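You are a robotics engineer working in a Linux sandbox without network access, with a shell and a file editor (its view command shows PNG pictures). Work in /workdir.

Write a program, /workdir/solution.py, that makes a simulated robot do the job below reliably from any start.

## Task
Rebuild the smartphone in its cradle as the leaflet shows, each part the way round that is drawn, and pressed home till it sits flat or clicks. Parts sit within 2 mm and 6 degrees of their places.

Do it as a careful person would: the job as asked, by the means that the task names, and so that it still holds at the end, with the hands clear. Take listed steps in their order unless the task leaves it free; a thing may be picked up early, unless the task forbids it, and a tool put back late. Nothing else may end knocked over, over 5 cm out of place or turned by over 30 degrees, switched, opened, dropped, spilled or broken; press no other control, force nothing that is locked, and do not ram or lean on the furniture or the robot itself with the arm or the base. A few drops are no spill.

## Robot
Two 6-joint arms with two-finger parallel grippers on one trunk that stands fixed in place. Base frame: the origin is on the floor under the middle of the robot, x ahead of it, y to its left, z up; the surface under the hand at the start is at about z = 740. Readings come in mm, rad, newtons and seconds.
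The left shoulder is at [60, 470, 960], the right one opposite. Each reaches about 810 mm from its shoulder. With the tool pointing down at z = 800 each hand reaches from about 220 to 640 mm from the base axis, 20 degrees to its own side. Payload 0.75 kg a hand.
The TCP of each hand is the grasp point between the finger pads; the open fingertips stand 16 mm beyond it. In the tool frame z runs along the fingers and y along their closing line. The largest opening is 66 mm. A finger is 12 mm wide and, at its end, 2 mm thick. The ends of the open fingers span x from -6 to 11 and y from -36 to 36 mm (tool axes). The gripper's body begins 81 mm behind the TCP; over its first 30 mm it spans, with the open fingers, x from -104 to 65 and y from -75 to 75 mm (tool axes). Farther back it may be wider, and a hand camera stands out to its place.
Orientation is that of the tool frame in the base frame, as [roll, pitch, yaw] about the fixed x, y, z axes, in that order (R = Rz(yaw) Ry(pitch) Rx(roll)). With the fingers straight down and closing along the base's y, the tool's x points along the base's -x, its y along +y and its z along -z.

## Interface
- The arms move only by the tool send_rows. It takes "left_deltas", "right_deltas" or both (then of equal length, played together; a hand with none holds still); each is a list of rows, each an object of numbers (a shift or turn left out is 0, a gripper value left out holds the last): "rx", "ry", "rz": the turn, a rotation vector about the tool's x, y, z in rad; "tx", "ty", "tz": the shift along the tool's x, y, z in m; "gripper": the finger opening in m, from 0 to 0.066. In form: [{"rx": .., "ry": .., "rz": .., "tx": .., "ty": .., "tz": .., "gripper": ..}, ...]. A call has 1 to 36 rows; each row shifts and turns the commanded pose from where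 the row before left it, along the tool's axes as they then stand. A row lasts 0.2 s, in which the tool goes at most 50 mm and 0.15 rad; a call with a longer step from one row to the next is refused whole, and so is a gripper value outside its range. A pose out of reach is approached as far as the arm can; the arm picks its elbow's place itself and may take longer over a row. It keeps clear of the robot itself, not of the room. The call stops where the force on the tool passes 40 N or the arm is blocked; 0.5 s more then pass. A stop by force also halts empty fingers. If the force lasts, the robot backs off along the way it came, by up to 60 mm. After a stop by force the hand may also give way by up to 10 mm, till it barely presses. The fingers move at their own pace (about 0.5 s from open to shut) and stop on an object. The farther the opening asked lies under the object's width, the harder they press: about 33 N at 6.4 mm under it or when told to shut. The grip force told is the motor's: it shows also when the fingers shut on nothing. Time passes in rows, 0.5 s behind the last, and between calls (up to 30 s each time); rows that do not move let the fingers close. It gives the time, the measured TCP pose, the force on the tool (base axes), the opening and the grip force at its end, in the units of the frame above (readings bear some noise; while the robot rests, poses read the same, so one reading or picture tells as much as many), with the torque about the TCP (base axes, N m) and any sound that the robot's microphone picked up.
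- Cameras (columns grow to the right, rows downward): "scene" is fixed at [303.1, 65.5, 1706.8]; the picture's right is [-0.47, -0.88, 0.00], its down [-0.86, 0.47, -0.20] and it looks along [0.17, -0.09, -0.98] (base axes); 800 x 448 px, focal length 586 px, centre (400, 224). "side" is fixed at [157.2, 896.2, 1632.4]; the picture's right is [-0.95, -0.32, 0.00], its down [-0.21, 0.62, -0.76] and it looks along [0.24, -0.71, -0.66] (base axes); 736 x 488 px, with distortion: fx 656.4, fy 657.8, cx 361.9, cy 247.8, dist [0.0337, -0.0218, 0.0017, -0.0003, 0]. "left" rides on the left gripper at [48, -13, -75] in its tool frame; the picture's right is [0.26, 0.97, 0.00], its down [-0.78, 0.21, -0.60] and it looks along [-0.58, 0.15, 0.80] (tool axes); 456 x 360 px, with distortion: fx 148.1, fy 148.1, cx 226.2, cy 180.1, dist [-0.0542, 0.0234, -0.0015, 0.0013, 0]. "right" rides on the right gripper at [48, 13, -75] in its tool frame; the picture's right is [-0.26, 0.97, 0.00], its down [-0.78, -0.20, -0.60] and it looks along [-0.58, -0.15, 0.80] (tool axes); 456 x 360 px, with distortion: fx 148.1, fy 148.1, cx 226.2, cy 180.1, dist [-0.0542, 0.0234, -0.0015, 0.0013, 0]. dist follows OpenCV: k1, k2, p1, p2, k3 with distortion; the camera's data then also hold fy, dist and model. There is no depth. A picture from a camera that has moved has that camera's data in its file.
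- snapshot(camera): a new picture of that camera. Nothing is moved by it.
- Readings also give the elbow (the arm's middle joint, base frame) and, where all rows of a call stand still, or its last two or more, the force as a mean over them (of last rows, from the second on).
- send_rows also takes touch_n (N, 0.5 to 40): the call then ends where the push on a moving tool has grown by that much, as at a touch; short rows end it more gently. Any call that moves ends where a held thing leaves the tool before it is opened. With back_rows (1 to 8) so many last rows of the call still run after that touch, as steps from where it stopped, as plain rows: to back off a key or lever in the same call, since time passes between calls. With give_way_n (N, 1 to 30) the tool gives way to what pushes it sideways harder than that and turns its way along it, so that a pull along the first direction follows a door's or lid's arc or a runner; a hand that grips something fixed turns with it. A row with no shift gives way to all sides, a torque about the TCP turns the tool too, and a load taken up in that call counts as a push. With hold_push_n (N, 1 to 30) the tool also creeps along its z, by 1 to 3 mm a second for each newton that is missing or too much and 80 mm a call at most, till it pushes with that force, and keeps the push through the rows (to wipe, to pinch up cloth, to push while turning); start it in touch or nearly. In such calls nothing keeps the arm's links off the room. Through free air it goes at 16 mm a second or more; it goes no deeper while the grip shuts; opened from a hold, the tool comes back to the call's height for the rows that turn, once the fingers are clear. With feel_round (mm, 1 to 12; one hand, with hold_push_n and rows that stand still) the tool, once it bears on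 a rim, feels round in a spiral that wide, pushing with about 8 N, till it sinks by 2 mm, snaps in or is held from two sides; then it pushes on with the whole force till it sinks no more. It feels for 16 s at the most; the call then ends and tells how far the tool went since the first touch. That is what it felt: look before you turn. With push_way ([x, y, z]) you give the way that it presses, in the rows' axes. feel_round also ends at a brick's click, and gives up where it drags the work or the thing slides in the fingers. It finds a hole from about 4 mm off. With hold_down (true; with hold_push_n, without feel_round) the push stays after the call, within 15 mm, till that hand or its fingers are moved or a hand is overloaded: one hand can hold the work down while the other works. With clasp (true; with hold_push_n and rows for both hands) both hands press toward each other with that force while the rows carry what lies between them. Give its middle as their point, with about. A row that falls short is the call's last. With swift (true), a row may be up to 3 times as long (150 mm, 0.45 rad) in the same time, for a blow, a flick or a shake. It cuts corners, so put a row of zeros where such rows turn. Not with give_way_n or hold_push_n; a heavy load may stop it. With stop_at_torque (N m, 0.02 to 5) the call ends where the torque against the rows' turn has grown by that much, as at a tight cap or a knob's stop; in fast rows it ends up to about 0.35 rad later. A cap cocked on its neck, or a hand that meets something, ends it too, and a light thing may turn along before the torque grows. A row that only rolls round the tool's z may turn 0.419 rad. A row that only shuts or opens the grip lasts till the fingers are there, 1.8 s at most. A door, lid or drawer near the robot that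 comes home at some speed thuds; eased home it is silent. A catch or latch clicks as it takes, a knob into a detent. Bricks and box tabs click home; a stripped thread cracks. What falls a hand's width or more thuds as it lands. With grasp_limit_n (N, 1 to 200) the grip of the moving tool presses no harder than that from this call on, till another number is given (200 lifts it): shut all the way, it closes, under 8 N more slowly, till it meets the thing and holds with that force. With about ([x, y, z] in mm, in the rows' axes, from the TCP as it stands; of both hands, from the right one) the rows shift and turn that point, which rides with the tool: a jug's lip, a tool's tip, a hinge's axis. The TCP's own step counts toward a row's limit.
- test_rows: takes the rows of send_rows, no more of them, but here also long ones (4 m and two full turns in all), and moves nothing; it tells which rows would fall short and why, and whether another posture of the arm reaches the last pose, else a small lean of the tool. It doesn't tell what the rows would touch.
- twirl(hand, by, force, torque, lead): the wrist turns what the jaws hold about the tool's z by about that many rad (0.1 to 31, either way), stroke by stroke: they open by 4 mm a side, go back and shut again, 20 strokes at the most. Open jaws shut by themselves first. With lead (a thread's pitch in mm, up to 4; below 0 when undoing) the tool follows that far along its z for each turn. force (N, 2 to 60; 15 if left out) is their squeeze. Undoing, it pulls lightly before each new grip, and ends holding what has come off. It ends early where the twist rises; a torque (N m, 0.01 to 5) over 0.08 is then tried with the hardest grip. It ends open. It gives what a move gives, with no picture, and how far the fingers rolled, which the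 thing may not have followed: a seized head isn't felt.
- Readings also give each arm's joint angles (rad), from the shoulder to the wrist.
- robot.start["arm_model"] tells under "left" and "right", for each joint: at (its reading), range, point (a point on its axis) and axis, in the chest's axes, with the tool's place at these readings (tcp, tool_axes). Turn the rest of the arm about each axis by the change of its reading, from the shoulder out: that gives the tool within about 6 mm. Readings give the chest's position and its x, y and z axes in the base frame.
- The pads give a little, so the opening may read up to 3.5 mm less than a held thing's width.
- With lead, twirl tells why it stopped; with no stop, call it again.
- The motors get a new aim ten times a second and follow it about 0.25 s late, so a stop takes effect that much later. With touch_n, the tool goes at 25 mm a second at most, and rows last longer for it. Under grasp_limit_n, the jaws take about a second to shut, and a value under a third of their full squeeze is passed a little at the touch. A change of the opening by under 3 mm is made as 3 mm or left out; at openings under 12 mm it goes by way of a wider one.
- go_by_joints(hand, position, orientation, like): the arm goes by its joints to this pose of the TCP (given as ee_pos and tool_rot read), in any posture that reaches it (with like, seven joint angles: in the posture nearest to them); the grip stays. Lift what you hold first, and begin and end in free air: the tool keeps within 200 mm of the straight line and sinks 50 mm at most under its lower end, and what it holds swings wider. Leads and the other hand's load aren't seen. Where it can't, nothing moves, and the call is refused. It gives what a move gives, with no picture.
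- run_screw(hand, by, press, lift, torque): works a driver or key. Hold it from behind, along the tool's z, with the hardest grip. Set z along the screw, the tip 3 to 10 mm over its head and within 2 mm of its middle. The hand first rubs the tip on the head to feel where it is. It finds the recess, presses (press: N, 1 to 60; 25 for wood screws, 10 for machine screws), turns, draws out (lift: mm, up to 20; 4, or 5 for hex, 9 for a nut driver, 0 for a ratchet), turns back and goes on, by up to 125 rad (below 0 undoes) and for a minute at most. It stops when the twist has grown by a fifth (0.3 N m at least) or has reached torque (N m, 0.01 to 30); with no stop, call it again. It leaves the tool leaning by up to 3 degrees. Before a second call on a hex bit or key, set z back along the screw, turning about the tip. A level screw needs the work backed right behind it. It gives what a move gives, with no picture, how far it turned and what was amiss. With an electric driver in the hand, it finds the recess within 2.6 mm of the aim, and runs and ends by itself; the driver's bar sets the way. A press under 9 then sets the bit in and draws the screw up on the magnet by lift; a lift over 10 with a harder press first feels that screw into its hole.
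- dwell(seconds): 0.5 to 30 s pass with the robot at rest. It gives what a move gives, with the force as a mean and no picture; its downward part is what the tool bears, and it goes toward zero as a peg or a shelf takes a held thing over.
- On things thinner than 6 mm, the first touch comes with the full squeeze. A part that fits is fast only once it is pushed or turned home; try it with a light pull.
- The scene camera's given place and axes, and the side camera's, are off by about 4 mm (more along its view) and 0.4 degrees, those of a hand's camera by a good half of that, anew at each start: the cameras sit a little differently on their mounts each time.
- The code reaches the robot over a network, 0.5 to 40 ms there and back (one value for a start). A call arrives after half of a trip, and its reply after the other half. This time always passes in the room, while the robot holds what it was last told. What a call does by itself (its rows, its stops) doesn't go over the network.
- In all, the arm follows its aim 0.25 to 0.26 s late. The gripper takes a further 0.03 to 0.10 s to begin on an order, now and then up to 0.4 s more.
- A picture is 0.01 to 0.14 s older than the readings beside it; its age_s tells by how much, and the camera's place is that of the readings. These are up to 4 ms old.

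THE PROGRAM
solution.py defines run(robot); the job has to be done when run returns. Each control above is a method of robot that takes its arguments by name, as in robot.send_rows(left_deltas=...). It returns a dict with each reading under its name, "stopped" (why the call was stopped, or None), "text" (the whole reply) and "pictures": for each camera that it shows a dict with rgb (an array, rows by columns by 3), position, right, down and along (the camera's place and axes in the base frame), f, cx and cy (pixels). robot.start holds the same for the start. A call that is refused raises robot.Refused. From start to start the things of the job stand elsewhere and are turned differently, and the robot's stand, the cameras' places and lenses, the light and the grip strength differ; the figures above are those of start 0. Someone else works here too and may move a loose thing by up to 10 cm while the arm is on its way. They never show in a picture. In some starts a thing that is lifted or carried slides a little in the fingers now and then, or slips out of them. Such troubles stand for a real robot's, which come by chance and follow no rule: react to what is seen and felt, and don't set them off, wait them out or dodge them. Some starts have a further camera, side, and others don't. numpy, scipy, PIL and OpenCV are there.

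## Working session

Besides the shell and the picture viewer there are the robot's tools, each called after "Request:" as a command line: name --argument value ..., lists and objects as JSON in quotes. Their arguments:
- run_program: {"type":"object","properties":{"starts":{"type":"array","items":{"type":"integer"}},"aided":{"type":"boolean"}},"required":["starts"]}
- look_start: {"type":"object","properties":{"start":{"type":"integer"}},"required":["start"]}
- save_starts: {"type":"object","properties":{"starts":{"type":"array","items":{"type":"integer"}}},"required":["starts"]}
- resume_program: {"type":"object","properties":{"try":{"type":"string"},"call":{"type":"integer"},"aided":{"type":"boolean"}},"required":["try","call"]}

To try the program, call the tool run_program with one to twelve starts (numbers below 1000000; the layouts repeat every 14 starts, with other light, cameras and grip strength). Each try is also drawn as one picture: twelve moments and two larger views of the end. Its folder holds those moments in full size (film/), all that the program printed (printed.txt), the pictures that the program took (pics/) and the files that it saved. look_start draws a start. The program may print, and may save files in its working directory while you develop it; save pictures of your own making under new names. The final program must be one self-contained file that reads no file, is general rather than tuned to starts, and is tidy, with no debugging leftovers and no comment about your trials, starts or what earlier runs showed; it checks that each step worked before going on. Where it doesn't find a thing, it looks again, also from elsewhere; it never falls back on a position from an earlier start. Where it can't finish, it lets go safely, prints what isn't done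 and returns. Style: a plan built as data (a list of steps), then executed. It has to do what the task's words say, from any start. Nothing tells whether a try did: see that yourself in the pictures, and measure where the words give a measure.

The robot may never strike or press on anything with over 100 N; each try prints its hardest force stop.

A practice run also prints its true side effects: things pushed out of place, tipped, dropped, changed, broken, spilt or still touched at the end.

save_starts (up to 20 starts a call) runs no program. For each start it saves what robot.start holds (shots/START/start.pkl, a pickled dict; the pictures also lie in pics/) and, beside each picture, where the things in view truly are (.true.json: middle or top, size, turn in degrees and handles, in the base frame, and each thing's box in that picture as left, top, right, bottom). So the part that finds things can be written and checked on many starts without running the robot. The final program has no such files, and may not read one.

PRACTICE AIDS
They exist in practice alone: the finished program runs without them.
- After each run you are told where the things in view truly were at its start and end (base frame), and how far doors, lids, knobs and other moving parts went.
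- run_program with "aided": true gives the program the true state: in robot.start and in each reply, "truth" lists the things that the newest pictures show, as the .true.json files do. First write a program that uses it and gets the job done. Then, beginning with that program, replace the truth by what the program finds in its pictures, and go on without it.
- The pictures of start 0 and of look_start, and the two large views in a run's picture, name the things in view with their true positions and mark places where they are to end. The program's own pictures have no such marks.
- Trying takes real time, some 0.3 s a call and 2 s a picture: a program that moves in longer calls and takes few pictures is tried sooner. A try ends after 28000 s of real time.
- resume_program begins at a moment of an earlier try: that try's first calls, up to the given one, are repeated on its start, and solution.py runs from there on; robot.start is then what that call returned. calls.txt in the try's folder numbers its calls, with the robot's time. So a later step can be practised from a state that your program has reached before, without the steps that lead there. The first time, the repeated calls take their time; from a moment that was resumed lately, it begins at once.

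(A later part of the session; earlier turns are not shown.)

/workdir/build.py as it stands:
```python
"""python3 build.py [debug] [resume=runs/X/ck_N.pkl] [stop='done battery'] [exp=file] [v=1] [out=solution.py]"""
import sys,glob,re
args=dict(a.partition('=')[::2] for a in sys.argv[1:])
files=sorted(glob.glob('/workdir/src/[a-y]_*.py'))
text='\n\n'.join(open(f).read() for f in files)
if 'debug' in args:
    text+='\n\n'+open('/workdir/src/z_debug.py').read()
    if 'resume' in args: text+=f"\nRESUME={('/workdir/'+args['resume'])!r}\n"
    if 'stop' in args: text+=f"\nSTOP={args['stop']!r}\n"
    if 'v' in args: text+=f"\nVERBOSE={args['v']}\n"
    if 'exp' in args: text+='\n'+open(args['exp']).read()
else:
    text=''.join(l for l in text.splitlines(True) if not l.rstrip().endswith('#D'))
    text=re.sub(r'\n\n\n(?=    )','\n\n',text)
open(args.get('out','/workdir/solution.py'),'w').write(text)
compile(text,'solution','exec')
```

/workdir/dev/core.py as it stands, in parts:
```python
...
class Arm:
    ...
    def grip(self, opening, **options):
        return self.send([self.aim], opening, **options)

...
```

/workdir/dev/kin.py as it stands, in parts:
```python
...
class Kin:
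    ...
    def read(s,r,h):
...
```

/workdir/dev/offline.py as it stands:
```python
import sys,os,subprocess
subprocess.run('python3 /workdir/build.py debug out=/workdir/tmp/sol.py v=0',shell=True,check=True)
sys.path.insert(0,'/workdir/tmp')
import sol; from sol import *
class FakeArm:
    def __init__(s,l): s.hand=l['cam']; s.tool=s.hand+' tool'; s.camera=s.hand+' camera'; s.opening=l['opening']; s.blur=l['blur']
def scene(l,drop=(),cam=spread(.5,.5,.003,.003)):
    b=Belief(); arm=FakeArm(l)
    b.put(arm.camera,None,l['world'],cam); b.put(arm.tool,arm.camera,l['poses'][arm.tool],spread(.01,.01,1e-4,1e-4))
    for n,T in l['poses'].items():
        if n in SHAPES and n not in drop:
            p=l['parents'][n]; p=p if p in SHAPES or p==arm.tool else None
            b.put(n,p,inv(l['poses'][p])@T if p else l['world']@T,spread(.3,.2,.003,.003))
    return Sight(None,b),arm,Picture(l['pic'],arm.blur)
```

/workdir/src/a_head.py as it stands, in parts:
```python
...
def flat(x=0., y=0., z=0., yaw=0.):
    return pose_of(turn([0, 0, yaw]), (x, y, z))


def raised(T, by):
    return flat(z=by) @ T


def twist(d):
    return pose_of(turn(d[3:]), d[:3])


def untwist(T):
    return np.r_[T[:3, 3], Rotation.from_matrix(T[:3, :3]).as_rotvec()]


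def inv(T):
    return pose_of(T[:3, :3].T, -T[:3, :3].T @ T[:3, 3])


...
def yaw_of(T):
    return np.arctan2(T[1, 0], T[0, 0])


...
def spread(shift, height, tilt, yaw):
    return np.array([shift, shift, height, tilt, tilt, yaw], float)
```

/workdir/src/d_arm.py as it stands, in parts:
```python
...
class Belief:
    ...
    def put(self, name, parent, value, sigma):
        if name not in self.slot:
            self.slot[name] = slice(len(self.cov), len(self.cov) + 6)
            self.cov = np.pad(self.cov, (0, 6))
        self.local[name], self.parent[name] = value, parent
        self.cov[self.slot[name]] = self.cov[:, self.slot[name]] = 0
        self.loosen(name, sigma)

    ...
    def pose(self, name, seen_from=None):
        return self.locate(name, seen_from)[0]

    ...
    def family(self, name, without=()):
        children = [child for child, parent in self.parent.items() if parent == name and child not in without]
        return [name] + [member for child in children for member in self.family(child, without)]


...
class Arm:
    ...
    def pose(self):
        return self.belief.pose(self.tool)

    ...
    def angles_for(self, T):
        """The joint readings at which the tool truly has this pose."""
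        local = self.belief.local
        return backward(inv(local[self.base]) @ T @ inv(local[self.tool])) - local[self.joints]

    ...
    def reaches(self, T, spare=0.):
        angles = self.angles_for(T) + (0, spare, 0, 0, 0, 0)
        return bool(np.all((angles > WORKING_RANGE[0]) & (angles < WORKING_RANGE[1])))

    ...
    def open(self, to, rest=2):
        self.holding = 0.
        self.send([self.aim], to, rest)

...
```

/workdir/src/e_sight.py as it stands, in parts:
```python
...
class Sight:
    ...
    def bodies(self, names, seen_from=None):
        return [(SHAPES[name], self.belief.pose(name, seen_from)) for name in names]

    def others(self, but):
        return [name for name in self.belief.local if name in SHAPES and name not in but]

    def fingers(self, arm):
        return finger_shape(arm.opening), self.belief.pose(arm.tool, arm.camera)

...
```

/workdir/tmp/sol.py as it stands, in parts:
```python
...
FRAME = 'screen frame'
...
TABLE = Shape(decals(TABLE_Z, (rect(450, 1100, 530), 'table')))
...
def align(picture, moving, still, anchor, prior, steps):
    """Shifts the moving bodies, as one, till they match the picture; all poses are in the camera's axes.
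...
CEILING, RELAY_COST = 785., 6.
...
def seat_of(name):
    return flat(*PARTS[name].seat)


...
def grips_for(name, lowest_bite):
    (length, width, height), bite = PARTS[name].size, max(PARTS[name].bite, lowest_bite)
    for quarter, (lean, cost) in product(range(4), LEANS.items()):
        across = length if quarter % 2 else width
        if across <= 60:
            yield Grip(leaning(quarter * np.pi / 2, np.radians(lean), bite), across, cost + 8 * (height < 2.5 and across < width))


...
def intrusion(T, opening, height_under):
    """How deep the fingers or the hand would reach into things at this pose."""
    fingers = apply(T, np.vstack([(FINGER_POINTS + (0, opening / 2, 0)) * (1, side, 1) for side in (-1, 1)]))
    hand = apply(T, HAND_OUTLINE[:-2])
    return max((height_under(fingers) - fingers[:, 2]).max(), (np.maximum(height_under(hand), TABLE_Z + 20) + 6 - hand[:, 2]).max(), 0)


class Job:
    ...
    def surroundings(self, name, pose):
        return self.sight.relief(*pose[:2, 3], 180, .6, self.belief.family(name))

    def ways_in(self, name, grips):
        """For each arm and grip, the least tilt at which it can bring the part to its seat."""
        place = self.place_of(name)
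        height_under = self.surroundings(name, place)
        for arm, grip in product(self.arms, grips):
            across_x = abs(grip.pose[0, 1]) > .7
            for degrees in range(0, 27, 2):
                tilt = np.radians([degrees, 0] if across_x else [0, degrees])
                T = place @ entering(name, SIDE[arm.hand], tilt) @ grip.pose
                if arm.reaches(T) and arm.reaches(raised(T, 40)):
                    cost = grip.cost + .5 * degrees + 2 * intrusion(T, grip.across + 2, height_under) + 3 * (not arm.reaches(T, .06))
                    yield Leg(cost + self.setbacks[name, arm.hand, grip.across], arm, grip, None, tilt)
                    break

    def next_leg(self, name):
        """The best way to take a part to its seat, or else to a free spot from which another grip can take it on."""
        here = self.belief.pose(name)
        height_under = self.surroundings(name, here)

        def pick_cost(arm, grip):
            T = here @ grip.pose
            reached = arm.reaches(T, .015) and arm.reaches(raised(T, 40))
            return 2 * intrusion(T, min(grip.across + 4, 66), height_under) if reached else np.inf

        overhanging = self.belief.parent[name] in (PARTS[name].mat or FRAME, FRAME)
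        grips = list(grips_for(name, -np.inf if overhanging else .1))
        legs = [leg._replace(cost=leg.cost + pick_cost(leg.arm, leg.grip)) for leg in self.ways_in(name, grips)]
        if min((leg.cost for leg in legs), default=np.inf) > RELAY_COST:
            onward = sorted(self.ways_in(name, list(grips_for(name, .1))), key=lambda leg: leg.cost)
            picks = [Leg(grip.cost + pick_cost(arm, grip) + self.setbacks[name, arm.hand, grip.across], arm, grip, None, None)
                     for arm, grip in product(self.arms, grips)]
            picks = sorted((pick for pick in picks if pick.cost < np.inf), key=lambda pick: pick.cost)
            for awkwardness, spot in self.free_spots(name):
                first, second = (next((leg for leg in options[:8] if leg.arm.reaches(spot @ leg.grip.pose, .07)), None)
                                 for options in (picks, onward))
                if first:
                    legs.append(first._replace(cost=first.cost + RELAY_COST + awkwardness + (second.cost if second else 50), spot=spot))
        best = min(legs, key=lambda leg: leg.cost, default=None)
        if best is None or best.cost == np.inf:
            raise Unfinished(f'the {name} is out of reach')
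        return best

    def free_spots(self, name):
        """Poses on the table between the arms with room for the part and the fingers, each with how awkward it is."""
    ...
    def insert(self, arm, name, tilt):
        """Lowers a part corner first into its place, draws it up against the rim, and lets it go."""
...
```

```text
S0 y=45 back yaw 95 | scfra l0/28 t0 c0 | eaear r0/28>l0/36 t4 c6 | wicam r0/28>l0/36 t0 c0 | macam r0/28>l0/28 t0 c0 | viuni r0/28 t0 c0 | chsoc r90/28 t0 c0 | lolou r90/36 t0 c4 | maboa l0/36 t0 c0 | carea r0/28>l0/36 t0 c0 | chshi r0/28>l0/28 t0 c0 | babat l0/28 t0 c0 | bocov r180/28>l0/36 t0 c0 | spcov r180/28>l0/28 t0 c0 | bacov r0/28>[380.0, 0.0, 0.0]l0/28 t0 c0 4s
S1 y=45 back yaw 225 | scfra l0/28 t0 c0 | eaear r0/28>l0/36 t4 c6 | wicam r0/28>l0/36 t0 c0 | macam r0/28>l0/28 t0 c0 | viuni r0/28 t0 c0 | chsoc r90/28 t0 c0 | lolou r90/36 t0 c4 | maboa l0/36 t0 c0 | carea r0/28>l0/36 t0 c0 | chshi r0/28>l0/28 t0 c0 | babat l0/28 t0 c0 | bocov r0/28>l0/36 t0 c0 | spcov r0/28>l0/28 t0 c0 | bacov l0/28 t0 c0 3s
S2 y=-53 back yaw -3 | scfra l0/28>[380.0, -40.0, 0.0]r0/28 t0 c0 | macam r0/36 t0 c4 | wicam r0/36 t0 c0 | eaear r0/28 t0 c0 | lolou r0/28 t0 c0 | chsoc r0/28 t0 c0 | viuni r0/28 t0 c0 | maboa r0/28 t0 c0 | chshi r0/28 t0 c0 | carea r0/28 t0 c0 | babat l0/28>r0/28 t0 c0 | bocov r0/36 t0 c2 | spcov r0/28 t0 c2 | bacov l0/28>[380.0, -40.0, 0.0]r0/28 t0 c0 2s
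S3 y=45 back yaw 170 | scfra l0/28 t0 c0 | eaear r0/28>l0/36 t4 c6 | wicam r0/28>l0/36 t0 c0 | macam r0/28>l0/28 t0 c0 | viuni r0/28 t0 c0 | chsoc r90/28 t0 c0 | lolou r90/36 t0 c4 | maboa l0/36 t0 c0 | carea r0/28>l0/36 t0 c0 | chshi r0/28>l0/28 t0 c0 | babat l0/28 t0 c0 | bocov r0/28>l0/36 t0 c0 | spcov r0/28>l0/28 t0 c0 | bacov l0/10>[380.0, 0.0, 0.0]l0/28 t0 c0 5s
S4 y=-10 back yaw 154 | scfra l0/36 t4 c6 | wicam r0/36 t12 c10 | macam r0/36 t18 c13 | eaear r0/36 t4 c6 | lolou r0/28 t0 c0 | chsoc r0/28 t0 c0 | viuni r0/28 t0 c0 | maboa l0/36 t12 c10 | chshi r0/36 t8 c8 | carea r0/36 t0 c0 | babat l0/36 t0 c4 | bocov r0/36 t6 c8 | spcov r0/28 t0 c2 | bacov l0/20>[380.0, 0.0, 0.0]r0/28 t0 c0 3s
S5 y=-47 back yaw 211 | scfra l0/28>[380.0, 0.0, 0.0]r0/28 t0 c0 | macam r0/36 t0 c4 | wicam r0/36 t0 c0 | eaear r0/28 t0 c0 | lolou r0/28 t0 c0 | chsoc r0/28 t0 c0 | viuni r0/28 t0 c0 | maboa l0/28>r0/36 t0 c0 | chshi r0/36 t0 c0 | carea r0/28 t0 c0 | babat l0/28>r0/28 t0 c0 | bocov r0/36 t0 c2 | spcov r0/36 t0 c2 | bacov l180/28>[400.0, 0.0, 1.0]l180/28>[400.0, 0.0, 1.0]l180/28>[400.0, 0.0, 1.0]l180/28>[400.0, 0.0, 1.0] 3s
S6 y=45 back yaw 75 | scfra l0/28 t0 c0 | eaear r0/28>l0/36 t4 c6 | wicam r0/28>l0/36 t0 c0 | macam r0/28>l0/28 t0 c0 | viuni r0/28 t0 c0 | chsoc r90/28 t0 c0 | lolou r90/36 t0 c4 | maboa l0/36 t0 c0 | carea r0/28>l0/36 t0 c0 | chshi r0/28>l0/28 t0 c0 | babat l-90/28 t0 c0 | bocov r0/28>l0/36 t0 c0 | spcov r0/28>l0/28 t0 c0 | bacov l0/28 t0 c0 5s
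S7 y=45 back yaw -12 | scfra l0/28 t0 c0 | eaear r0/28>l0/36 t4 c6 | wicam r0/28>l0/36 t0 c0 | macam r0/28>l0/28 t0 c0 | viuni r0/28 t0 c0 | chsoc r90/28 t0 c0 | lolou r90/36 t0 c4 | maboa l0/36 t0 c0 | carea r0/28>l0/36 t0 c0 | chshi r0/28>l0/28 t0 c0 | babat l0/28 t0 c0 | bocov r0/28>l0/36 t0 c0 | spcov r0/28>l0/28 t0 c0 | bacov l0/28 t0 c0 3s
S8 y=-47 back yaw 143 | scfra l0/28>[380.0, 0.0, 0.0]r0/28 t0 c0 | macam r0/36 t0 c4 | wicam r0/36 t0 c0 | eaear r0/28 t0 c0 | lolou r0/28 t0 c0 | chsoc r0/28 t0 c0 | viuni r0/28 t0 c0 | maboa l0/28>r0/36 t0 c0 | chshi r0/36 t0 c0 | carea r0/28 t0 c0 | babat l0/28>r0/28 t0 c0 | bocov r0/36 t0 c2 | spcov r0/28 t0 c2 | bacov l180/28>[380.0, -20.0, 1.0]l180/28>[380.0, -20.0, 1.0]l180/28>[380.0, -20.0, 1.0]l180/28>[380.0, -20.0, 1.0] 2s
S9 y=92 back yaw 75 | scfra l0/28 t0 c0 | eaear r0/28>l0/28 t0 c0 | wicam r0/28>l0/28 t0 c0 | macam r0/36>l0/28 t0 c0 | viuni r90/36 t0 c4 | chsoc r0/28>l0/28 t0 c0 | lolou r0/28>l0/28 t0 c0 | maboa l0/28 t0 c0 | carea r0/28>l0/28 t0 c0 | chshi l-90/36 t0 c0 | babat l0/28 t0 c0 | bocov l0/28 t0 c1 | spcov r0/28>l0/28 t0 c0 | bacov l0/28 t0 c0 2s
S10 y=45 back yaw -14 | scfra l0/28 t0 c0 | eaear r0/28>l0/36 t4 c6 | wicam r0/28>l0/36 t0 c0 | macam r0/28>l0/28 t0 c0 | viuni r0/28 t0 c0 | chsoc r90/28 t0 c0 | lolou r90/36 t0 c4 | maboa l0/36 t0 c0 | carea r0/28>l0/36 t0 c0 | chshi l-90/36 t0 c0 | babat l0/28 t0 c0 | bocov l0/36 t0 c2 | spcov r0/28>l0/28 t0 c0 | bacov l180/20>[380.0, 60.0, 0.0]l0/28 t0 c0 2s
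S11 y=45 back yaw 100 | scfra l0/28 t0 c0 | eaear r0/28>l0/36 t4 c6 | wicam r0/28>l0/36 t0 c0 | macam r0/28>l0/28 t0 c0 | viuni r0/28 t0 c0 | chsoc r90/28 t0 c0 | lolou r90/36 t0 c4 | maboa l0/36 t0 c0 | carea r0/28>l0/36 t0 c0 | chshi r0/28>l0/28 t0 c0 | babat l0/28 t0 c0 | bocov r0/28>l0/36 t0 c0 | spcov r0/28>l0/28 t0 c0 | bacov l0/28 t0 c0 3s
S12 y=45 back yaw 11 | scfra l0/28 t0 c0 | eaear r0/28>l0/36 t4 c6 | wicam r0/28>l0/36 t0 c0 | macam r0/28>l0/28 t0 c0 | viuni r0/28 t0 c0 | chsoc r90/28 t0 c0 | lolou r90/36 t0 c4 | maboa l0/36 t0 c0 | carea r0/28>l0/36 t0 c0 | chshi r0/28>l0/28 t0 c0 | babat l-90/28 t0 c0 | bocov l0/36 t0 c2 | spcov r0/28>l0/28 t0 c0 | bacov l0/28 t0 c0 3s
S13 y=45 back yaw 127 | scfra l0/28 t0 c0 | eaear r0/28>l0/36 t4 c6 | wicam r0/28>l0/36 t0 c0 | macam r0/28>l0/28 t0 c0 | viuni r0/28 t0 c0 | chsoc r90/28 t0 c0 | lolou r90/36 t0 c4 | maboa l0/36 t0 c0 | carea r0/28>l0/36 t0 c0 | chshi r0/28>l0/28 t0 c0 | babat l-90/28 t0 c0 | bocov r0/28>l0/36 t0 c0 | spcov r0/28>l0/28 t0 c0 | bacov l180/28>[380.0, 80.0, 0.0]l0/28 t0 c0 3s
```

```bash
cd /workdir && cat > dev/edit.py <<'E'
def sub(path, old, new):
    path = '/workdir/src/' + path
    s = open(path).read()
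    assert s.count(old) == 1, (path, old, s.count(old))
    open(path, 'w').write(s.replace(old, new))
def between(path, first, last, new):
    path = '/workdir/src/' + path
    s = open(path).read()
    a = s.index(first); b = s.index(last, a) if last else len(s)
    open(path, 'w').write(s[:a] + new + s[b:])
E
python3 - <<'E'
import sys; sys.path.insert(0,'dev')
from edit import *
sub('f_job.py', "grip.cost + .5 * degrees +", "grip.cost + .04 * degrees ** 2 +")
sub('f_job.py', "                    legs.append(first._replace(cost=first.cost + RELAY_COST + awkwardness + (second.cost if second else 50), spot=spot))",
"""                    rest = second.cost if second else 50 + 30 * awkwardness
                    legs.append(first._replace(cost=first.cost + RELAY_COST + awkwardness + rest, spot=spot))""")
sub('f_job.py', "for leg in options[:8] if", "for leg in options[:12] if")
E
python3 tmp/plan.py 4 5 8; python3 build.py debug v=0
```

```text
S4 y=-10 back yaw 154 | scfra l0/36 t4 c4 | wicam r0/36 t12 c9 | macam r0/28>l0/36 t12 c9 | eaear r0/36 t4 c4 | lolou r0/28 t0 c0 | chsoc r0/28 t0 c0 | viuni r0/28 t0 c0 | maboa l0/36 t12 c9 | chshi r0/36 t8 c6 | carea r0/36 t0 c0 | babat l0/36 t0 c4 | bocov r0/36 t6 c7 | spcov r0/28 t0 c2 | bacov l0/20>[380.0, 0.0, 0.0]r0/28 t0 c0 2s
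S5 y=-47 back yaw 211 | scfra l0/28>[380.0, 0.0, 0.0]r0/28 t0 c0 | macam r0/36 t0 c4 | wicam r0/36 t0 c0 | eaear r0/28 t0 c0 | lolou r0/28 t0 c0 | chsoc r0/28 t0 c0 | viuni r0/28 t0 c0 | maboa l0/28>r0/36 t0 c0 | chshi r0/36 t0 c0 | carea r0/28 t0 c0 | babat l0/28>r0/28 t0 c0 | bocov r0/36 t0 c2 | spcov r0/36 t0 c2 | bacov l180/28>[400.0, 0.0, 1.0]l180/28>[400.0, 0.0, 1.0]l180/28>[400.0, 0.0, 1.0]l180/28>[400.0, 0.0, 1.0] 2s
S8 y=-47 back yaw 143 | scfra l0/28>[380.0, 0.0, 0.0]r0/28 t0 c0 | macam r0/36 t0 c4 | wicam r0/36 t0 c0 | eaear r0/28 t0 c0 | lolou r0/28 t0 c0 | chsoc r0/28 t0 c0 | viuni r0/28 t0 c0 | maboa l0/28>r0/36 t0 c0 | chshi r0/36 t0 c0 | carea r0/28 t0 c0 | babat l0/28>r0/28 t0 c0 | bocov r0/36 t0 c2 | spcov r0/28 t0 c2 | bacov l180/28>[380.0, -20.0, 1.0]l180/28>[380.0, -20.0, 1.0]l180/28>[380.0, -20.0, 1.0]l180/28>[380.0, -20.0, 1.0] 2s
```

Request:
run_program --starts '[14]' --aided true

```text
start 14: the program ran to its end; ended at 446 s after 326 calls; force stops 0; side effects: none; picture: runs/028_start14/film.png
truly, at the start (base frame, mm): screen frame middle [553.0, 212.0, 756.0], turned -92.0 degrees; earpiece middle [559.0, -226.0, 755.0], turned -86.0 degrees; loudspeaker middle [496.0, -106.0, 756.0], turned -86.0 degrees; vibration unit middle [504.0, -230.0, 756.0], turned -86.0 degrees; main board middle [416.0, 217.0, 755.0], turned -92.0 degrees; flat battery pack middle [420.0, 307.0, 756.0], turned -92.0 degrees; main camera middle [551.0, -102.0, 756.0], turned -86.0 degrees; wide camera middle [555.0, -164.0, 756.0], turned -86.0 degrees; charging socket block middle [500.0, -168.0, 756.0], turned -86.0 degrees; chip shield middle [443.0, -137.0, 754.0], turned -86.0 degrees; card reader middle [447.0, -207.0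, 754.0], turned -86.0 degrees; board cover middle [385.0, -131.0, 754.0], turned -86.0 degrees; speaker cover middle [391.0, -220.0, 754.0], turned -86.0 degrees; back cover middle [399.0, 62.0, 744.0], turned 5.0 degrees; module mat middle [470.0, -170.0, 746.0], turned -86.0 degrees; wide plug middle [355.0, -458.0, 744.0], turned -90.0 degrees
truly, at the end (base frame, mm): screen frame middle [543.0, 43.0, 765.0], turned -90.0 degrees; earpiece middle [559.0, -226.0, 755.0], turned -86.0 degrees; loudspeaker middle [496.0, -106.0, 756.0], turned -86.0 degrees; vibration unit middle [504.0, -230.0, 756.0], turned -86.0 degrees; main board middle [416.0, 217.0, 755.0], turned -92.0 degrees; flat battery pack middle [420.0, 307.0, 756.0], turned -92.0 degrees; main camera middle [551.0, -102.0, 756.0], turned -86.0 degrees; wide camera middle [555.0, -164.0, 756.0], turned -86.0 degrees; charging socket block middle [500.0, -168.0, 756.0], turned -86.0 degrees; chip shield middle [443.0, -137.0, 754.0], turned -86.0 degrees; card reader middle [447.0, -207.0, 754.0], turned -86.0 degrees; board cover middle [385.0, -131.0, 754.0], turned -86.0 degrees; speaker cover middle [391.0, -220.0, 754.0], turned -86.0 degrees; back cover middle [399.0, 62.0, 744.0], turned 5.0 degrees; wide parts mat middle [503.0, 259.0, 746.0], turned -92.0 degrees; wide plug middle [355.0, -458.0, 744.0], turned -90.0 degrees
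reen frame 3 [ -0.28  -0.32   0.43  -2.34 -11.84   1.14] misfit [0.5  1.31]
LEG screen frame left cost 1.0 heading 0 lean 28 tilt [0. 0.]
  INSPECT screen frame 3 [ -0.22  -0.34   0.47  -1.26 -11.91   1.15] misfit [0.49 1.31]
CK 119 placed screen frame t=170 truth [540.0, 45.0, 761.0] yaw -90.0 tilt 0 [758.0, 765.0]
  PRESSED screen frame 10 False
  INSPECT screen frame 3 [ -0.55  -0.33   0.41  -1.44 -11.94   1.  ] misfit [0.7  1.27]
LEG screen frame left cost 1.5 heading 0 lean 28 tilt [0. 0.]
  INSPECT screen frame 3 [ -0.58   0.18   0.43  -2.31 -12.08   3.13] misfit [0.78 1.32]
CK 156 placed screen frame t=218 truth [540.0, 45.0, 761.0] yaw -90.0 tilt 0 [758.0, 765.0]
  PRESSED screen frame 10 False
  INSPECT screen frame 3 [ -0.43  -0.3    0.43  -1.43 -12.09   1.09] misfit [0.59 1.29]
LEG screen frame left cost 2.0 heading 0 lean 28 tilt [0. 0.]
  INSPECT screen frame 3 [ -0.28  -0.09   0.41  -2.23 -12.01   2.07] misfit [0.41 1.3 ]
CK 193 placed screen frame t=265 truth [540.0, 45.0, 761.0] yaw -90.0 tilt 0 [758.0, 765.0]
  PRESSED screen frame 10 False
  INSPECT screen frame 3 [ -0.38  -0.2    0.44  -2.03 -12.     1.18] misfit [0.5  1.32]
LEG screen frame left cost 2.5 heading 0 lean 28 tilt [0. 0.]
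  INSPECT screen frame 3 [ -0.59   0.25   0.45  -2.43 -12.99   3.25] misfit [0.84 1.4 ]
CK 236 placed screen frame t=323 truth [540.0, 45.0, 761.0] yaw -90.0 tilt 0 [758.0, 765.0]
LEG screen frame left cost 3.0 heading 0 lean 28 tilt [0. 0.]
  INSPECT screen frame 3 [ -0.62   0.21   0.45  -1.55 -12.02   1.74] misfit [0.76 1.32]
CK 260 placed screen frame t=353 truth [540.0, 45.0, 761.0] yaw -90.0 tilt 0 [758.0, 765.0]
  PRESSED screen frame 10 False
  INSPECT screen frame 3 [ -0.28  -0.09   0.45  -3.21 -10.93   0.44] misfit [0.31 1.29]
LEG screen frame left cost 3.5 heading 0 lean 28 tilt [0. 0.]
  INSPECT screen frame 3 [  2.3   -2.41   3.8  -65.98 -38.5   -2.05] misfit [3.45 8.4 ]
CK 326 placed screen frame t=446 truth [543.0, 43.0, 765.0] yaw -90.0 tilt 4 [758.0, 772.0]
Traceback (most recent call last):
  File "solution.py", line 1457, in run
    try: experiment(job)
         ~~~~~~~~~~^^^^^
  File "solution.py", line 1446, in experiment
    action(job, *names)
    ~~~~~~^^^^^^^^^^^^^
  File "solution.py", line 1343, in fit_row
    self.fit(name)
    ~~~~~~~~^^^^^^
  File "solution.py", line 1334, in fit
    raise Unfinished(f'the {name} could not be fitted')
<run_path>.Unfinished: the screen frame could not be fitted

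END calls 326 pictures 79 cpu 30
```

```bash
cd /workdir && cat > tmp/b1.py <<'E'
import sys; sys.path.insert(0,'/workdir/dev')
from offline import *
L=pickle.load(open('runs/028_start14/log.pkl','rb'))
def free(l,name,without=(),prior=spread(1,1,.02,.02)):
    s,arm,pic=scene(l); b=s.belief
    names=b.family(name,without); T=b.pose(name,arm.camera)
    still=s.bodies(s.others(names),arm.camera)+[(TABLE,b.pose(None,arm.camera)),s.fingers(arm)]
    sh,info,tpl=align(pic,s.bodies(names,arm.camera),still,T,np.diag(prior**2),(1,1,1))
    return T@twist(sh),np.sqrt(np.diag(np.linalg.inv(info))),tpl
n=0
for i,l in enumerate(L):
    if l['parents'].get(FRAME)=='cradle' and i<40:
        C,sc,_=free(l,'cradle',[FRAME]); F,sf,_=free(l,FRAME); k=(1,1,1,1e3,1e3,1e3)
        print(i,inv(l['poses']['cradle'])[:3,3].round(),'cradle',(untwist(inv(l['poses']['cradle'])@C)*k).round(1),'rel',(untwist(inv(C@seat_of(FRAME))@F)*k).round(1),(sc*k).round(1)[2:5],(sf*k).round(1)[2:5])
E
python3 tmp/b1.py; cat dev/geo.py | head -60
```

```text
9 [-20.  13. 156.] cradle [ 0.1  0.   0.1  0.8 -0.4  1. ] rel [ -0.5  -0.    0.5  -5.2 -18.    2.2] [0.1 3.1 2.7] [0.1 7.  3.6]
10 [-85.   5. 154.] cradle [-0.3 -0.9  0.1 -3.4  0.4 -2.8] rel [-0.7 -0.2  0.3  0.5 -9.4  1.2] [0.1 3.9 2.3] [0.2 3.8 2.3]
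11 [-57.  84. 154.] cradle [ 0.  -0.1 -0.2  5.  -1.8 -0.1] rel [-0.5  0.3  0.9 -3.5 -8.4  4. ] [0.2 2.5 4. ] [0.3 3.7 3.5]
12 [-20.  12. 156.] cradle [-0.3 -0.2  0.   1.7  2.7  0.7] rel [ -0.6  -0.1   0.4  -4.5 -14.5   0.8] [0.1 3.1 2.7] [0.1 6.8 3.5]
13 [-85.   6. 155.] cradle [ 0.1 -0.5  0.6 -3.  -0.7 -1. ] rel [ -0.8  -0.2   0.4  -0.5 -12.7  -0.4] [0.2 3.9 2.4] [0.2 3.6 2.3]
14 [-56.  84. 153.] cradle [-0.2  0.4 -0.1  2.9  1.1 -1.9] rel [-0.8  0.2  1.  -2.9 -9.1  3.6] [0.2 2.6 4. ] [0.3 3.6 3.4]
15 [ -1.  15. 145.] cradle [-0.4  0.2 -0.4  1.7 -1.2  1.6] rel [-0.5 -0.1  0.7  1.8 -9.   1.1] [0.1 2.5 2.2] [0.1 5.5 2.8]
16 [ -2.  13. 128.] cradle [-0.2 -0.2  0.1  0.7 -1.3  0.9] rel [-0.5 -0.1  0.6 -0.1 -5.7  0.9] [0.1 2.  1.7] [0.1 4.1 2.1]
19 [-21.  13. 156.] cradle [-0.3 -0.  -0.1  0.4  2.2 -0.1] rel [ -0.1  -0.3   0.4  -1.6 -14.7   0.7] [0.1 3.  2.6] [0.1 6.7 3.5]
20 [-86.   4. 155.] cradle [ 0.3 -0.5  0.4 -1.8  1.4 -0.9] rel [ -0.4  -0.4   0.3  -2.9 -12.8  -0. ] [0.2 4.  2.4] [0.2 3.4 2.1]
21 [-54.  84. 154.] cradle [-0.   0.1  0.1  3.5 -1.5 -2.8] rel [-0.1 -0.1  0.7 -2.5 -8.5  3. ] [0.2 2.5 4. ] [0.3 3.6 3.4]
22 [-20.  14. 154.] cradle [-0.4 -0.1  0.2  1.1  2.2  0.4] rel [ -0.2  -0.3   0.4  -4.4 -14.6   0.9] [0.1 2.8 2.4] [0.1 6.2 3.3]
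23 [-87.   4. 156.] cradle [-0.2 -0.1  0.3 -0.3 -0.6 -0.6] rel [-0.5 -0.3  0.2 -2.2 -9.2 -0.5] [0.2 3.9 2.5] [0.2 3.6 2.1]
24 [-56.  85. 153.] cradle [ 0.3  0.1 -0.   2.  -2.  -0.3] rel [-0.2 -0.2  0.7 -1.5 -9.4  4.1] [0.2 2.5 4. ] [0.3 3.7 3.5]
25 [ -1.  15. 143.] cradle [-0.4 -0.2 -0.5  0.4 -2.1 -0.3] rel [-0.1 -0.3  0.6  2.2 -8.5  1.2] [0.1 2.4 2.2] [0.1 5.4 2.8]
26 [ -2.  14. 127.] cradle [-0.   0.2  0.1  1.1 -0.9  0.7] rel [-0.1 -0.4  0.7 -2.1 -6.1  1.3] [0.1 2.1 1.8] [0.1 4.2 2.1]
29 [-20.  14. 155.] cradle [-0.1 -0.1 -0.1  0.  -0.8 -0.9] rel [ -0.1  -0.3   0.6  -2.5 -14.4   1. ] [0.1 3.1 2.6] [0.1 6.6 3.5]
30 [-87.   5. 155.] cradle [ 0.3 -0.2  0.4 -1.9  1.3  0.1] rel [ -0.5  -0.4   0.3  -0.2 -12.5  -0.1] [0.2 4.1 2.5] [0.2 3.4 2.1]
31 [-55.  84. 154.] cradle [-0.   0.2 -0.3  0.5 -1.6 -1.3] rel [-0.2 -0.1  0.9 -1.  -8.1  2.7] [0.2 2.6 4. ] [0.3 3.4 3.3]
32 [-19.  14. 154.] cradle [-0.1  0.1 -0.   0.5  2.6 -0.3] rel [ -0.5  -0.3   0.4  -5.  -18.    0.8] [0.1 3.  2.5] [0.1 6.7 3.5]
33 [-86.   3. 157.] cradle [ 0.1 -0.2  0.6 -1.6  0.7  0.4] rel [ -0.8  -0.4   0.2  -1.3 -12.2  -0.9] [0.2 3.6 2.3] [0.2 3.5 2.2]
34 [-57.  85. 154.] cradle [-0.1  0.2 -0.1  2.3  0.  -1.4] rel [-0.7  0.   1.  -0.9 -9.6  3.5] [0.2 2.6 4. ] [0.3 3.7 3.5]
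35 [ -3.  13. 143.] cradle [-0.1  0.1 -0.3  1.4 -2.1  1.9] rel [ -0.5  -0.3   0.6  -0.9 -11.4   0.3] [0.1 2.5 2.2] [0.1 5.3 2.7]
36 [ -2.  14. 129.] cradle [-0.1 -0.1 -0.1  1.6 -1.5  0.2] rel [-0.4 -0.3  0.6 -2.2 -7.   0.9] [0.1 2.  1.7] [0.1 4.2 2.1]
39 [-19.  13. 156.] cradle [-0.3 -0.2 -0.1 -2.6  0.8 -2.1] rel [ -0.5   0.1   0.5  -1.  -14.1   3. ] [0.1 3.  2.6] [0.1 6.8 3.5]
from model import *; from dbg import *
np.set_printoptions(precision=2,suppress=True,linewidth=200)
def geofit(views,build,G,keys,iters=3,h=.2,sig=1.5,S=5,pose_sig=(10,10,10,.1,.1,.1),verbose=True,fixpose=False):
    """views: dict(pic, T (body pose in cam), still(list fn T->bodies))"""
    G0=dict(G); n=len(keys)
    for it in range(iters):
        if build: base=build(G); alt=[(build({**G,k:G[k]+h}),build({**G,k:G[k]-h})) for k in keys]
        A=np.eye(n)/sig**2; b=-np.array([G[k]-G0[k] for k in keys])/sig**2; back=[]
        for v in views:
            if not build: base=v['build'](G); alt=[(v['build']({**G,k:G[k]+h}),v['build']({**G,k:G[k]-h})) for k in keys]
            pic,T=v['pic'],v['T']; still=v['still'](T); win=carry(T,v.get('win',base.v))
            tp=Template(pic,[(base,T)],still,1,win,S=S)
            if tp.empty: continue
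            for j in range(4): tp.normal_equations(np.eye(4),T,1,8)
            use,t,U,V,gx,gy,r=tp.last; col=dict(zip(tp.kept,tp.colours))
            def img(s):
                hh,ww=tp.size; pt=tp.pitch
                face,near,drawn=raster([(s,T)]+still,*(tp.lo-pt*(S-1)/(2*S)),pt/S,ww*S,hh*S)
                lut=np.array([col.get(p,paint_colour(p) if p!='?' else np.zeros(3)) for p,_ in drawn],np.float32)
                m=smooth(cv2.resize(lut[face],(ww,hh),interpolation=cv2.INTER_AREA),pic.blur); m[...,1:]=smooth(m[...,1:],.9)
                return m[tp.at][use]
            Jg=np.stack([(img(a)-img(c))/(2*h) for a,c in alt],-1)
            Jp=-(gx[...,None]*U[:,None]+gy[...,None]*V[:,None])
            J=np.concatenate([Jg,Jp],-1).reshape(-1,n+6); W=np.repeat(t,3); rr=r.ravel()
            noise=6*max(np.sum(W*rr*rr)/t.sum(),30); v['rms']=np.sqrt(np.mean(rr*rr))
            H=J.T@(W[:,None]*J)/noise; g=J.T@(W*rr)/noise
            ps=np.array(v.get('sig',pose_sig),float)
            P=np.diag(1/ps**2); g[n:]-=P@untwist(inv(v.get('T0',T))@T)
            Hi=np.linalg.inv(H[n:,n:]+P)
            A+=H[:n,:n]-H[:n,n:]@Hi@H[n:,:n]; b+=g[:n]-H[:n,n:]@Hi@g[n:]
            back.append((v,Hi,H[n:,:n],g[n:])); v['tpl']=tp
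        d=np.linalg.solve(A,b)*1.2
        for k,x in zip(keys,d): G[k]=round(G[k]+x,3)
        for v,Hi,Hc,g in back: v['T']=v['T']@twist(Hi@(g*1.2-Hc@d))
        if verbose: print(it,'rms',np.array([v['rms'] for v in views]),'maxd',abs(d).max())
    sd=np.sqrt(np.diag(np.linalg.inv(A)))
    print(', '.join(f"{k}={G[k]:.2f}±{s:.2f}" for k,s in zip(keys,sd)))
    return G
```

```bash
cd /workdir && sed -n '/CK 260/,$p' runs/028_start14/trace.txt | grep -vE "see l|picture" | cut -c1-170 | grep -vE "^   run" | head -40;  sed -n '/CK 260/,$p' runs/028_start14/trace.txt | grep -E "^   run" | cut -c1-130 | sed -n '18,36p'; grep -E "   (at|shut|down [0-9])" runs/028_start14/trace.txt | cut -c1-130
```

```text
CK 260 placed screen frame t=353 truth [540.0, 45.0, 761.0] yaw -90.0 tilt 0 [758.0, 765.0]
   push 6 [-0.39  0.36  0.94] F [-3.1  4.3  9.2] aim1 0.999 False
   push 10 [-0.39  0.13  0.96] F [ 3.6 -3.2 13.6] aim1 1.012 False
  PRESSED screen frame 10 False
  INSPECT screen frame 3 [ -0.28  -0.09   0.45  -3.21 -10.93   0.44] misfit [0.31 1.29]
LEG screen frame left cost 3.5 heading 0 lean 28 tilt [0. 0.]
   OFFSET screen frame [ -0.24  -0.1    0.48  -2.57 -10.93   0.57]
   OFFSET screen frame [ -0.22  -0.1    0.51  -2.37 -10.12   0.57]
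   at [0.47 0.04 0.57] opening 66
   shut [-0.05 -0.08  0.49] width 59.3 of 60
CK 284 held screen frame t=386 truth [539.0, 46.0, 784.0] yaw -89.0 tilt 8 [771.0, 797.0]
   OFFSET screen frame [  -0.59    0.69   16.77   -0.12 -135.19    2.8 ]
   OFFSET screen frame [ -0.33   0.45   9.08   4.03 -15.41   2.71]
   down [  2.17  -3.43   9.16 -13.34  -9.16   3.31] miss [ 2.08 -3.66  8.14]
   down [ 0.28 -1.19  4.07 -8.43 -5.23  1.74] miss [ 0.23 -1.31  3.46]
   down [  1.42  -2.39   5.12 -12.22  -7.14  -0.37] miss [ 1.44 -2.37  4.27]
   down [  2.05  -2.76   9.13 -13.01  -7.25   1.45] miss [ 2.01 -2.87  8.25]
   down [  2.78  -2.05   7.74 -10.16 -10.39  -2.7 ] miss [ 2.86 -1.88  6.73]
   down [  3.3   -2.52   8.83 -11.85  -7.46   1.88] miss [ 3.24 -2.66  7.97]
   down [  1.43  -1.3    5.3  -10.12  -7.25  -1.73] miss [ 1.48 -1.18  4.5 ]
   down [  2.35  -1.98   8.53 -12.97  -8.17   3.43] miss [ 2.26 -2.22  7.58]
   down [  3.53  -3.06   9.26 -11.77 -10.51  -1.07] miss [ 3.57 -3.    8.19]
   down [  2.99  -3.05   7.16 -13.84 -10.22  -0.78] miss [ 3.02 -3.    6.05]
   down [ 1.75 -2.33  5.86 -6.14 -7.45  1.64] miss [ 1.71 -2.45  5.17]
   down [  2.68  -2.98   8.22 -11.59  -7.47  -0.03] miss [ 2.68 -2.99  7.36]
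   down [ 1.2  -2.48  3.94 -9.72 -3.33  2.48] miss [ 1.13 -2.65  3.43]
   down [  2.38  -2.72   8.11 -11.6   -7.4   -0.01] miss [ 2.38 -2.72  7.26]
   down 13 [  2.38  -2.72   8.11 -11.6   -7.4   -0.01] corner [ 2.38 -2.72  7.26]
   room 10
  INSPECT screen frame 3 [  2.3   -2.41   3.8  -65.98 -38.5   -2.05] misfit [3.45 8.4 ]
CK 326 placed screen frame t=446 truth [543.0, 43.0, 765.0] yaw -90.0 tilt 4 [758.0, 772.0]
Traceback (most recent call last):
  File "solution.py", line 1457, in run
    try: experiment(job)
         ~~~~~~~~~~^^^^^
  File "solution.py", line 1446, in experiment
    action(job, *names)
    ~~~~~~^^^^^^^^^^^^^
  File "solution.py", line 1343, in fit_row
    self.fit(name)
```

```bash
cd /workdir && cat tmp/plan.py > tmp/plan2.py && cat >> tmp/plan2.py <<'E'
    n='back cover'; b.put(n,None,flat(400,0,740,np.radians(60)),sg)
    print([(a.round(1),untwist(s)[[0,1,5]].round(1).tolist()) for a,s in sorted(job.free_spots(n),key=lambda x:x[0])])
    here=b.pose(n); hu=job.surroundings(n,here)
    for arm,g in product(job.arms,grips_for(n,.1)):
        T=here@g.pose; print(arm.hand,np.degrees(yaw_of(g.pose)).round(),g.cost,arm.angles_for(T),arm.reaches(T,.015),arm.reaches(raised(T,40)),intrusion(T,64,hu).round(1))
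    for l in job.ways_in(n,list(grips_for(n,.1))): print(l.arm.hand,l.cost,np.degrees(yaw_of(l.grip.pose)).round(),l.grip.cost,l.tilt)
E
python3 tmp/plan2.py 5 | tail -n +2
```

```text
[(np.float64(0.2), [380.0, 0.0, 0.0]), (np.float64(0.2), [380.0, -20.0, 0.0]), (np.float64(0.2), [380.0, 20.0, 0.0]), (np.float64(0.2), [380.0, -40.0, 0.0]), (np.float64(0.2), [380.0, 40.0, 0.0]), (np.float64(0.3), [380.0, -60.0, 0.0]), (np.float64(0.4), [380.0, -80.0, 0.0]), (np.float64(0.4), [380.0, 20.0, -0.5]), (np.float64(0.5), [380.0, -100.0, 0.0]), (np.float64(0.6), [400.0, 0.0, 1.0]), (np.float64(0.6), [380.0, -120.0, 0.0]), (np.float64(0.7), [380.0, 0.0, 1.0]), (np.float64(0.7), [380.0, -20.0, 1.0]), (np.float64(0.7), [380.0, -140.0, 0.0]), (np.float64(0.8), [380.0, -160.0, 0.0]), (np.float64(0.8), [400.0, 0.0, -1.6]), (np.float64(0.8), [400.0, 0.0, 1.6]), (np.float64(0.9), [400.0, -20.0, -1.6]), (np.float64(0.9), [400.0, -20.0, 1.6]), (np.float64(0.9), [380.0, 0.0, -1.6]), (np.float64(0.9), [380.0, 0.0, 1.6]), (np.float64(1.0), [380.0, -80.0, -1.0]), (np.float64(1.0), [380.0, -20.0, -1.6]), (np.float64(1.0), [380.0, -20.0, 1.6]), (np.float64(1.0), [380.0, -140.0, 0.5]), (np.float64(1.0), [400.0, -40.0, -1.6]), (np.float64(1.0), [400.0, -40.0, 1.6]), (np.float64(1.0), [380.0, -40.0, -1.6]), (np.float64(1.0), [380.0, -40.0, 1.6]), (np.float64(1.0), [380.0, -100.0, -1.0]), (np.float64(1.1), [380.0, -160.0, 0.5]), (np.float64(1.1), [400.0, -60.0, -1.6]), (np.float64(1.1), [400.0, -60.0, 1.6]), (np.float64(1.1), [400.0, 0.0, -2.1]), (np.float64(1.1), [380.0, -60.0, -1.6]), (np.float64(1.1), [380.0, -60.0, 1.6]), (np.float64(1.1), [400.0, -120.0, -1.0]), (np.float64(1.1), [380.0, -120.0, -1.0]), (np.float64(1.2), [400.0, -80.0, -1.6]), (np.float64(1.2), [400.0, -80.0, 1.6]), (np.float64(1.2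), [380.0, 0.0, -2.1]), (np.float64(1.2), [380.0, -80.0, -1.6]), (np.float64(1.2), [380.0, -80.0, 1.6]), (np.float64(1.2), [380.0, -20.0, -2.1]), (np.float64(1.2), [380.0, -140.0, -1.0]), (np.float64(1.3), [400.0, -100.0, -1.6]), (np.float64(1.3), [400.0, -100.0, 1.6]), (np.float64(1.3), [380.0, -100.0, -1.6]), (np.float64(1.3), [380.0, -100.0, 1.6]), (np.float64(1.3), [380.0, -160.0, 1.0]), (np.float64(1.4), [400.0, -120.0, -1.6]), (np.float64(1.4), [400.0, -120.0, 1.6]), (np.float64(1.4), [380.0, -120.0, -1.6]), (np.float64(1.4), [380.0, -120.0, 1.6]), (np.float64(1.5), [380.0, -80.0, 2.1]), (np.float64(1.6), [380.0, -100.0, 2.1]), (np.float64(1.6), [400.0, -120.0, 2.1]), (np.float64(1.7), [380.0, -120.0, 2.1]), (np.float64(1.8), [380.0, -140.0, 2.1]), (np.float64(1.9), [380.0, -160.0, -2.1])]Traceback (most recent call last):
  File "/workdir/tmp/plan2.py", line 39, in <module>
    T=here@g.pose; print(arm.hand,np.degrees(yaw_of(g.pose)).round(),g.cost,arm.angles_for(T),arm.reaches(T,.015),arm.reaches(raised(T,40)),intrusion(T,64,hu).round(1))
                                                                                                                                            ^^^^^^^^^^^^^^^^^^^^^^^^
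AttributeError: 'int' object has no attribute 'round'
```

```bash
cd /workdir && sed -i 's/intrusion(T,64,hu).round(1)/round(intrusion(T,64,hu),1)/; /sorted(job.free_spots/d' tmp/plan2.py && python3 tmp/plan2.py 5 | tail -n +2
```

```text
left 0.0 0.5 [-1.12  1.44  0.2   0.53  1.86  1.03] False False 0
left 0.0 0 [-1.09  1.41  0.2   0.42  1.79  1.04] False False 0
left 0.0 1 [-1.05  1.39  0.2   0.3   1.73  1.06] False False 0
left 0.0 4 [-1.    1.21  0.54  0.16  1.48  1.07] False True 0
left 180.0 0.5 [-0.73  0.99  1.12 -0.74  1.02 -1.38] True True 0
left 180.0 0 [-0.78  0.98  1.08 -0.56  1.02 -1.54] True True 0
left 180.0 1 [-0.82  0.99  1.03 -0.38  1.06 -1.69] True True 0
left 180.0 4 [-0.88  1.02  0.93 -0.18  1.14 -1.86] True True 0
right 0.0 0.5 [0.92 0.75 1.63 0.52 0.15 2.52] False True 0
right 0.0 0 [0.92 0.78 1.5  0.16 0.38 2.89] True False 0
right 0.0 1 [0.93 0.83 1.35 0.07 0.62 2.97] False False 0
right 0.0 4 [0.94 0.92 1.13 0.02 0.92 3.02] False False 0
right 180.0 0.5 [ 0.96  1.43  0.2  -0.06  2.14 -0.1 ] False False 0
right 180.0 0 [ 0.96  1.41  0.2  -0.05  2.02 -0.1 ] False False 0
right 180.0 1 [ 0.96  1.39  0.2  -0.03  1.9  -0.1 ] False False 0
right 180.0 4 [ 0.95  1.38  0.2  -0.02  1.74 -0.1 ] False False 0
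left 11.34 0.0 0.5 [0.   0.24]
left 15.96 0.0 0 [0.   0.31]
left 27.04 0.0 1 [0.   0.42]
right 0.5 0.0 0.5 [0. 0.]
right 0.0 0.0 0 [0. 0.]
right 1.0 0.0 1 [0. 0.]
right 7.0 0.0 4 [0. 0.]
```

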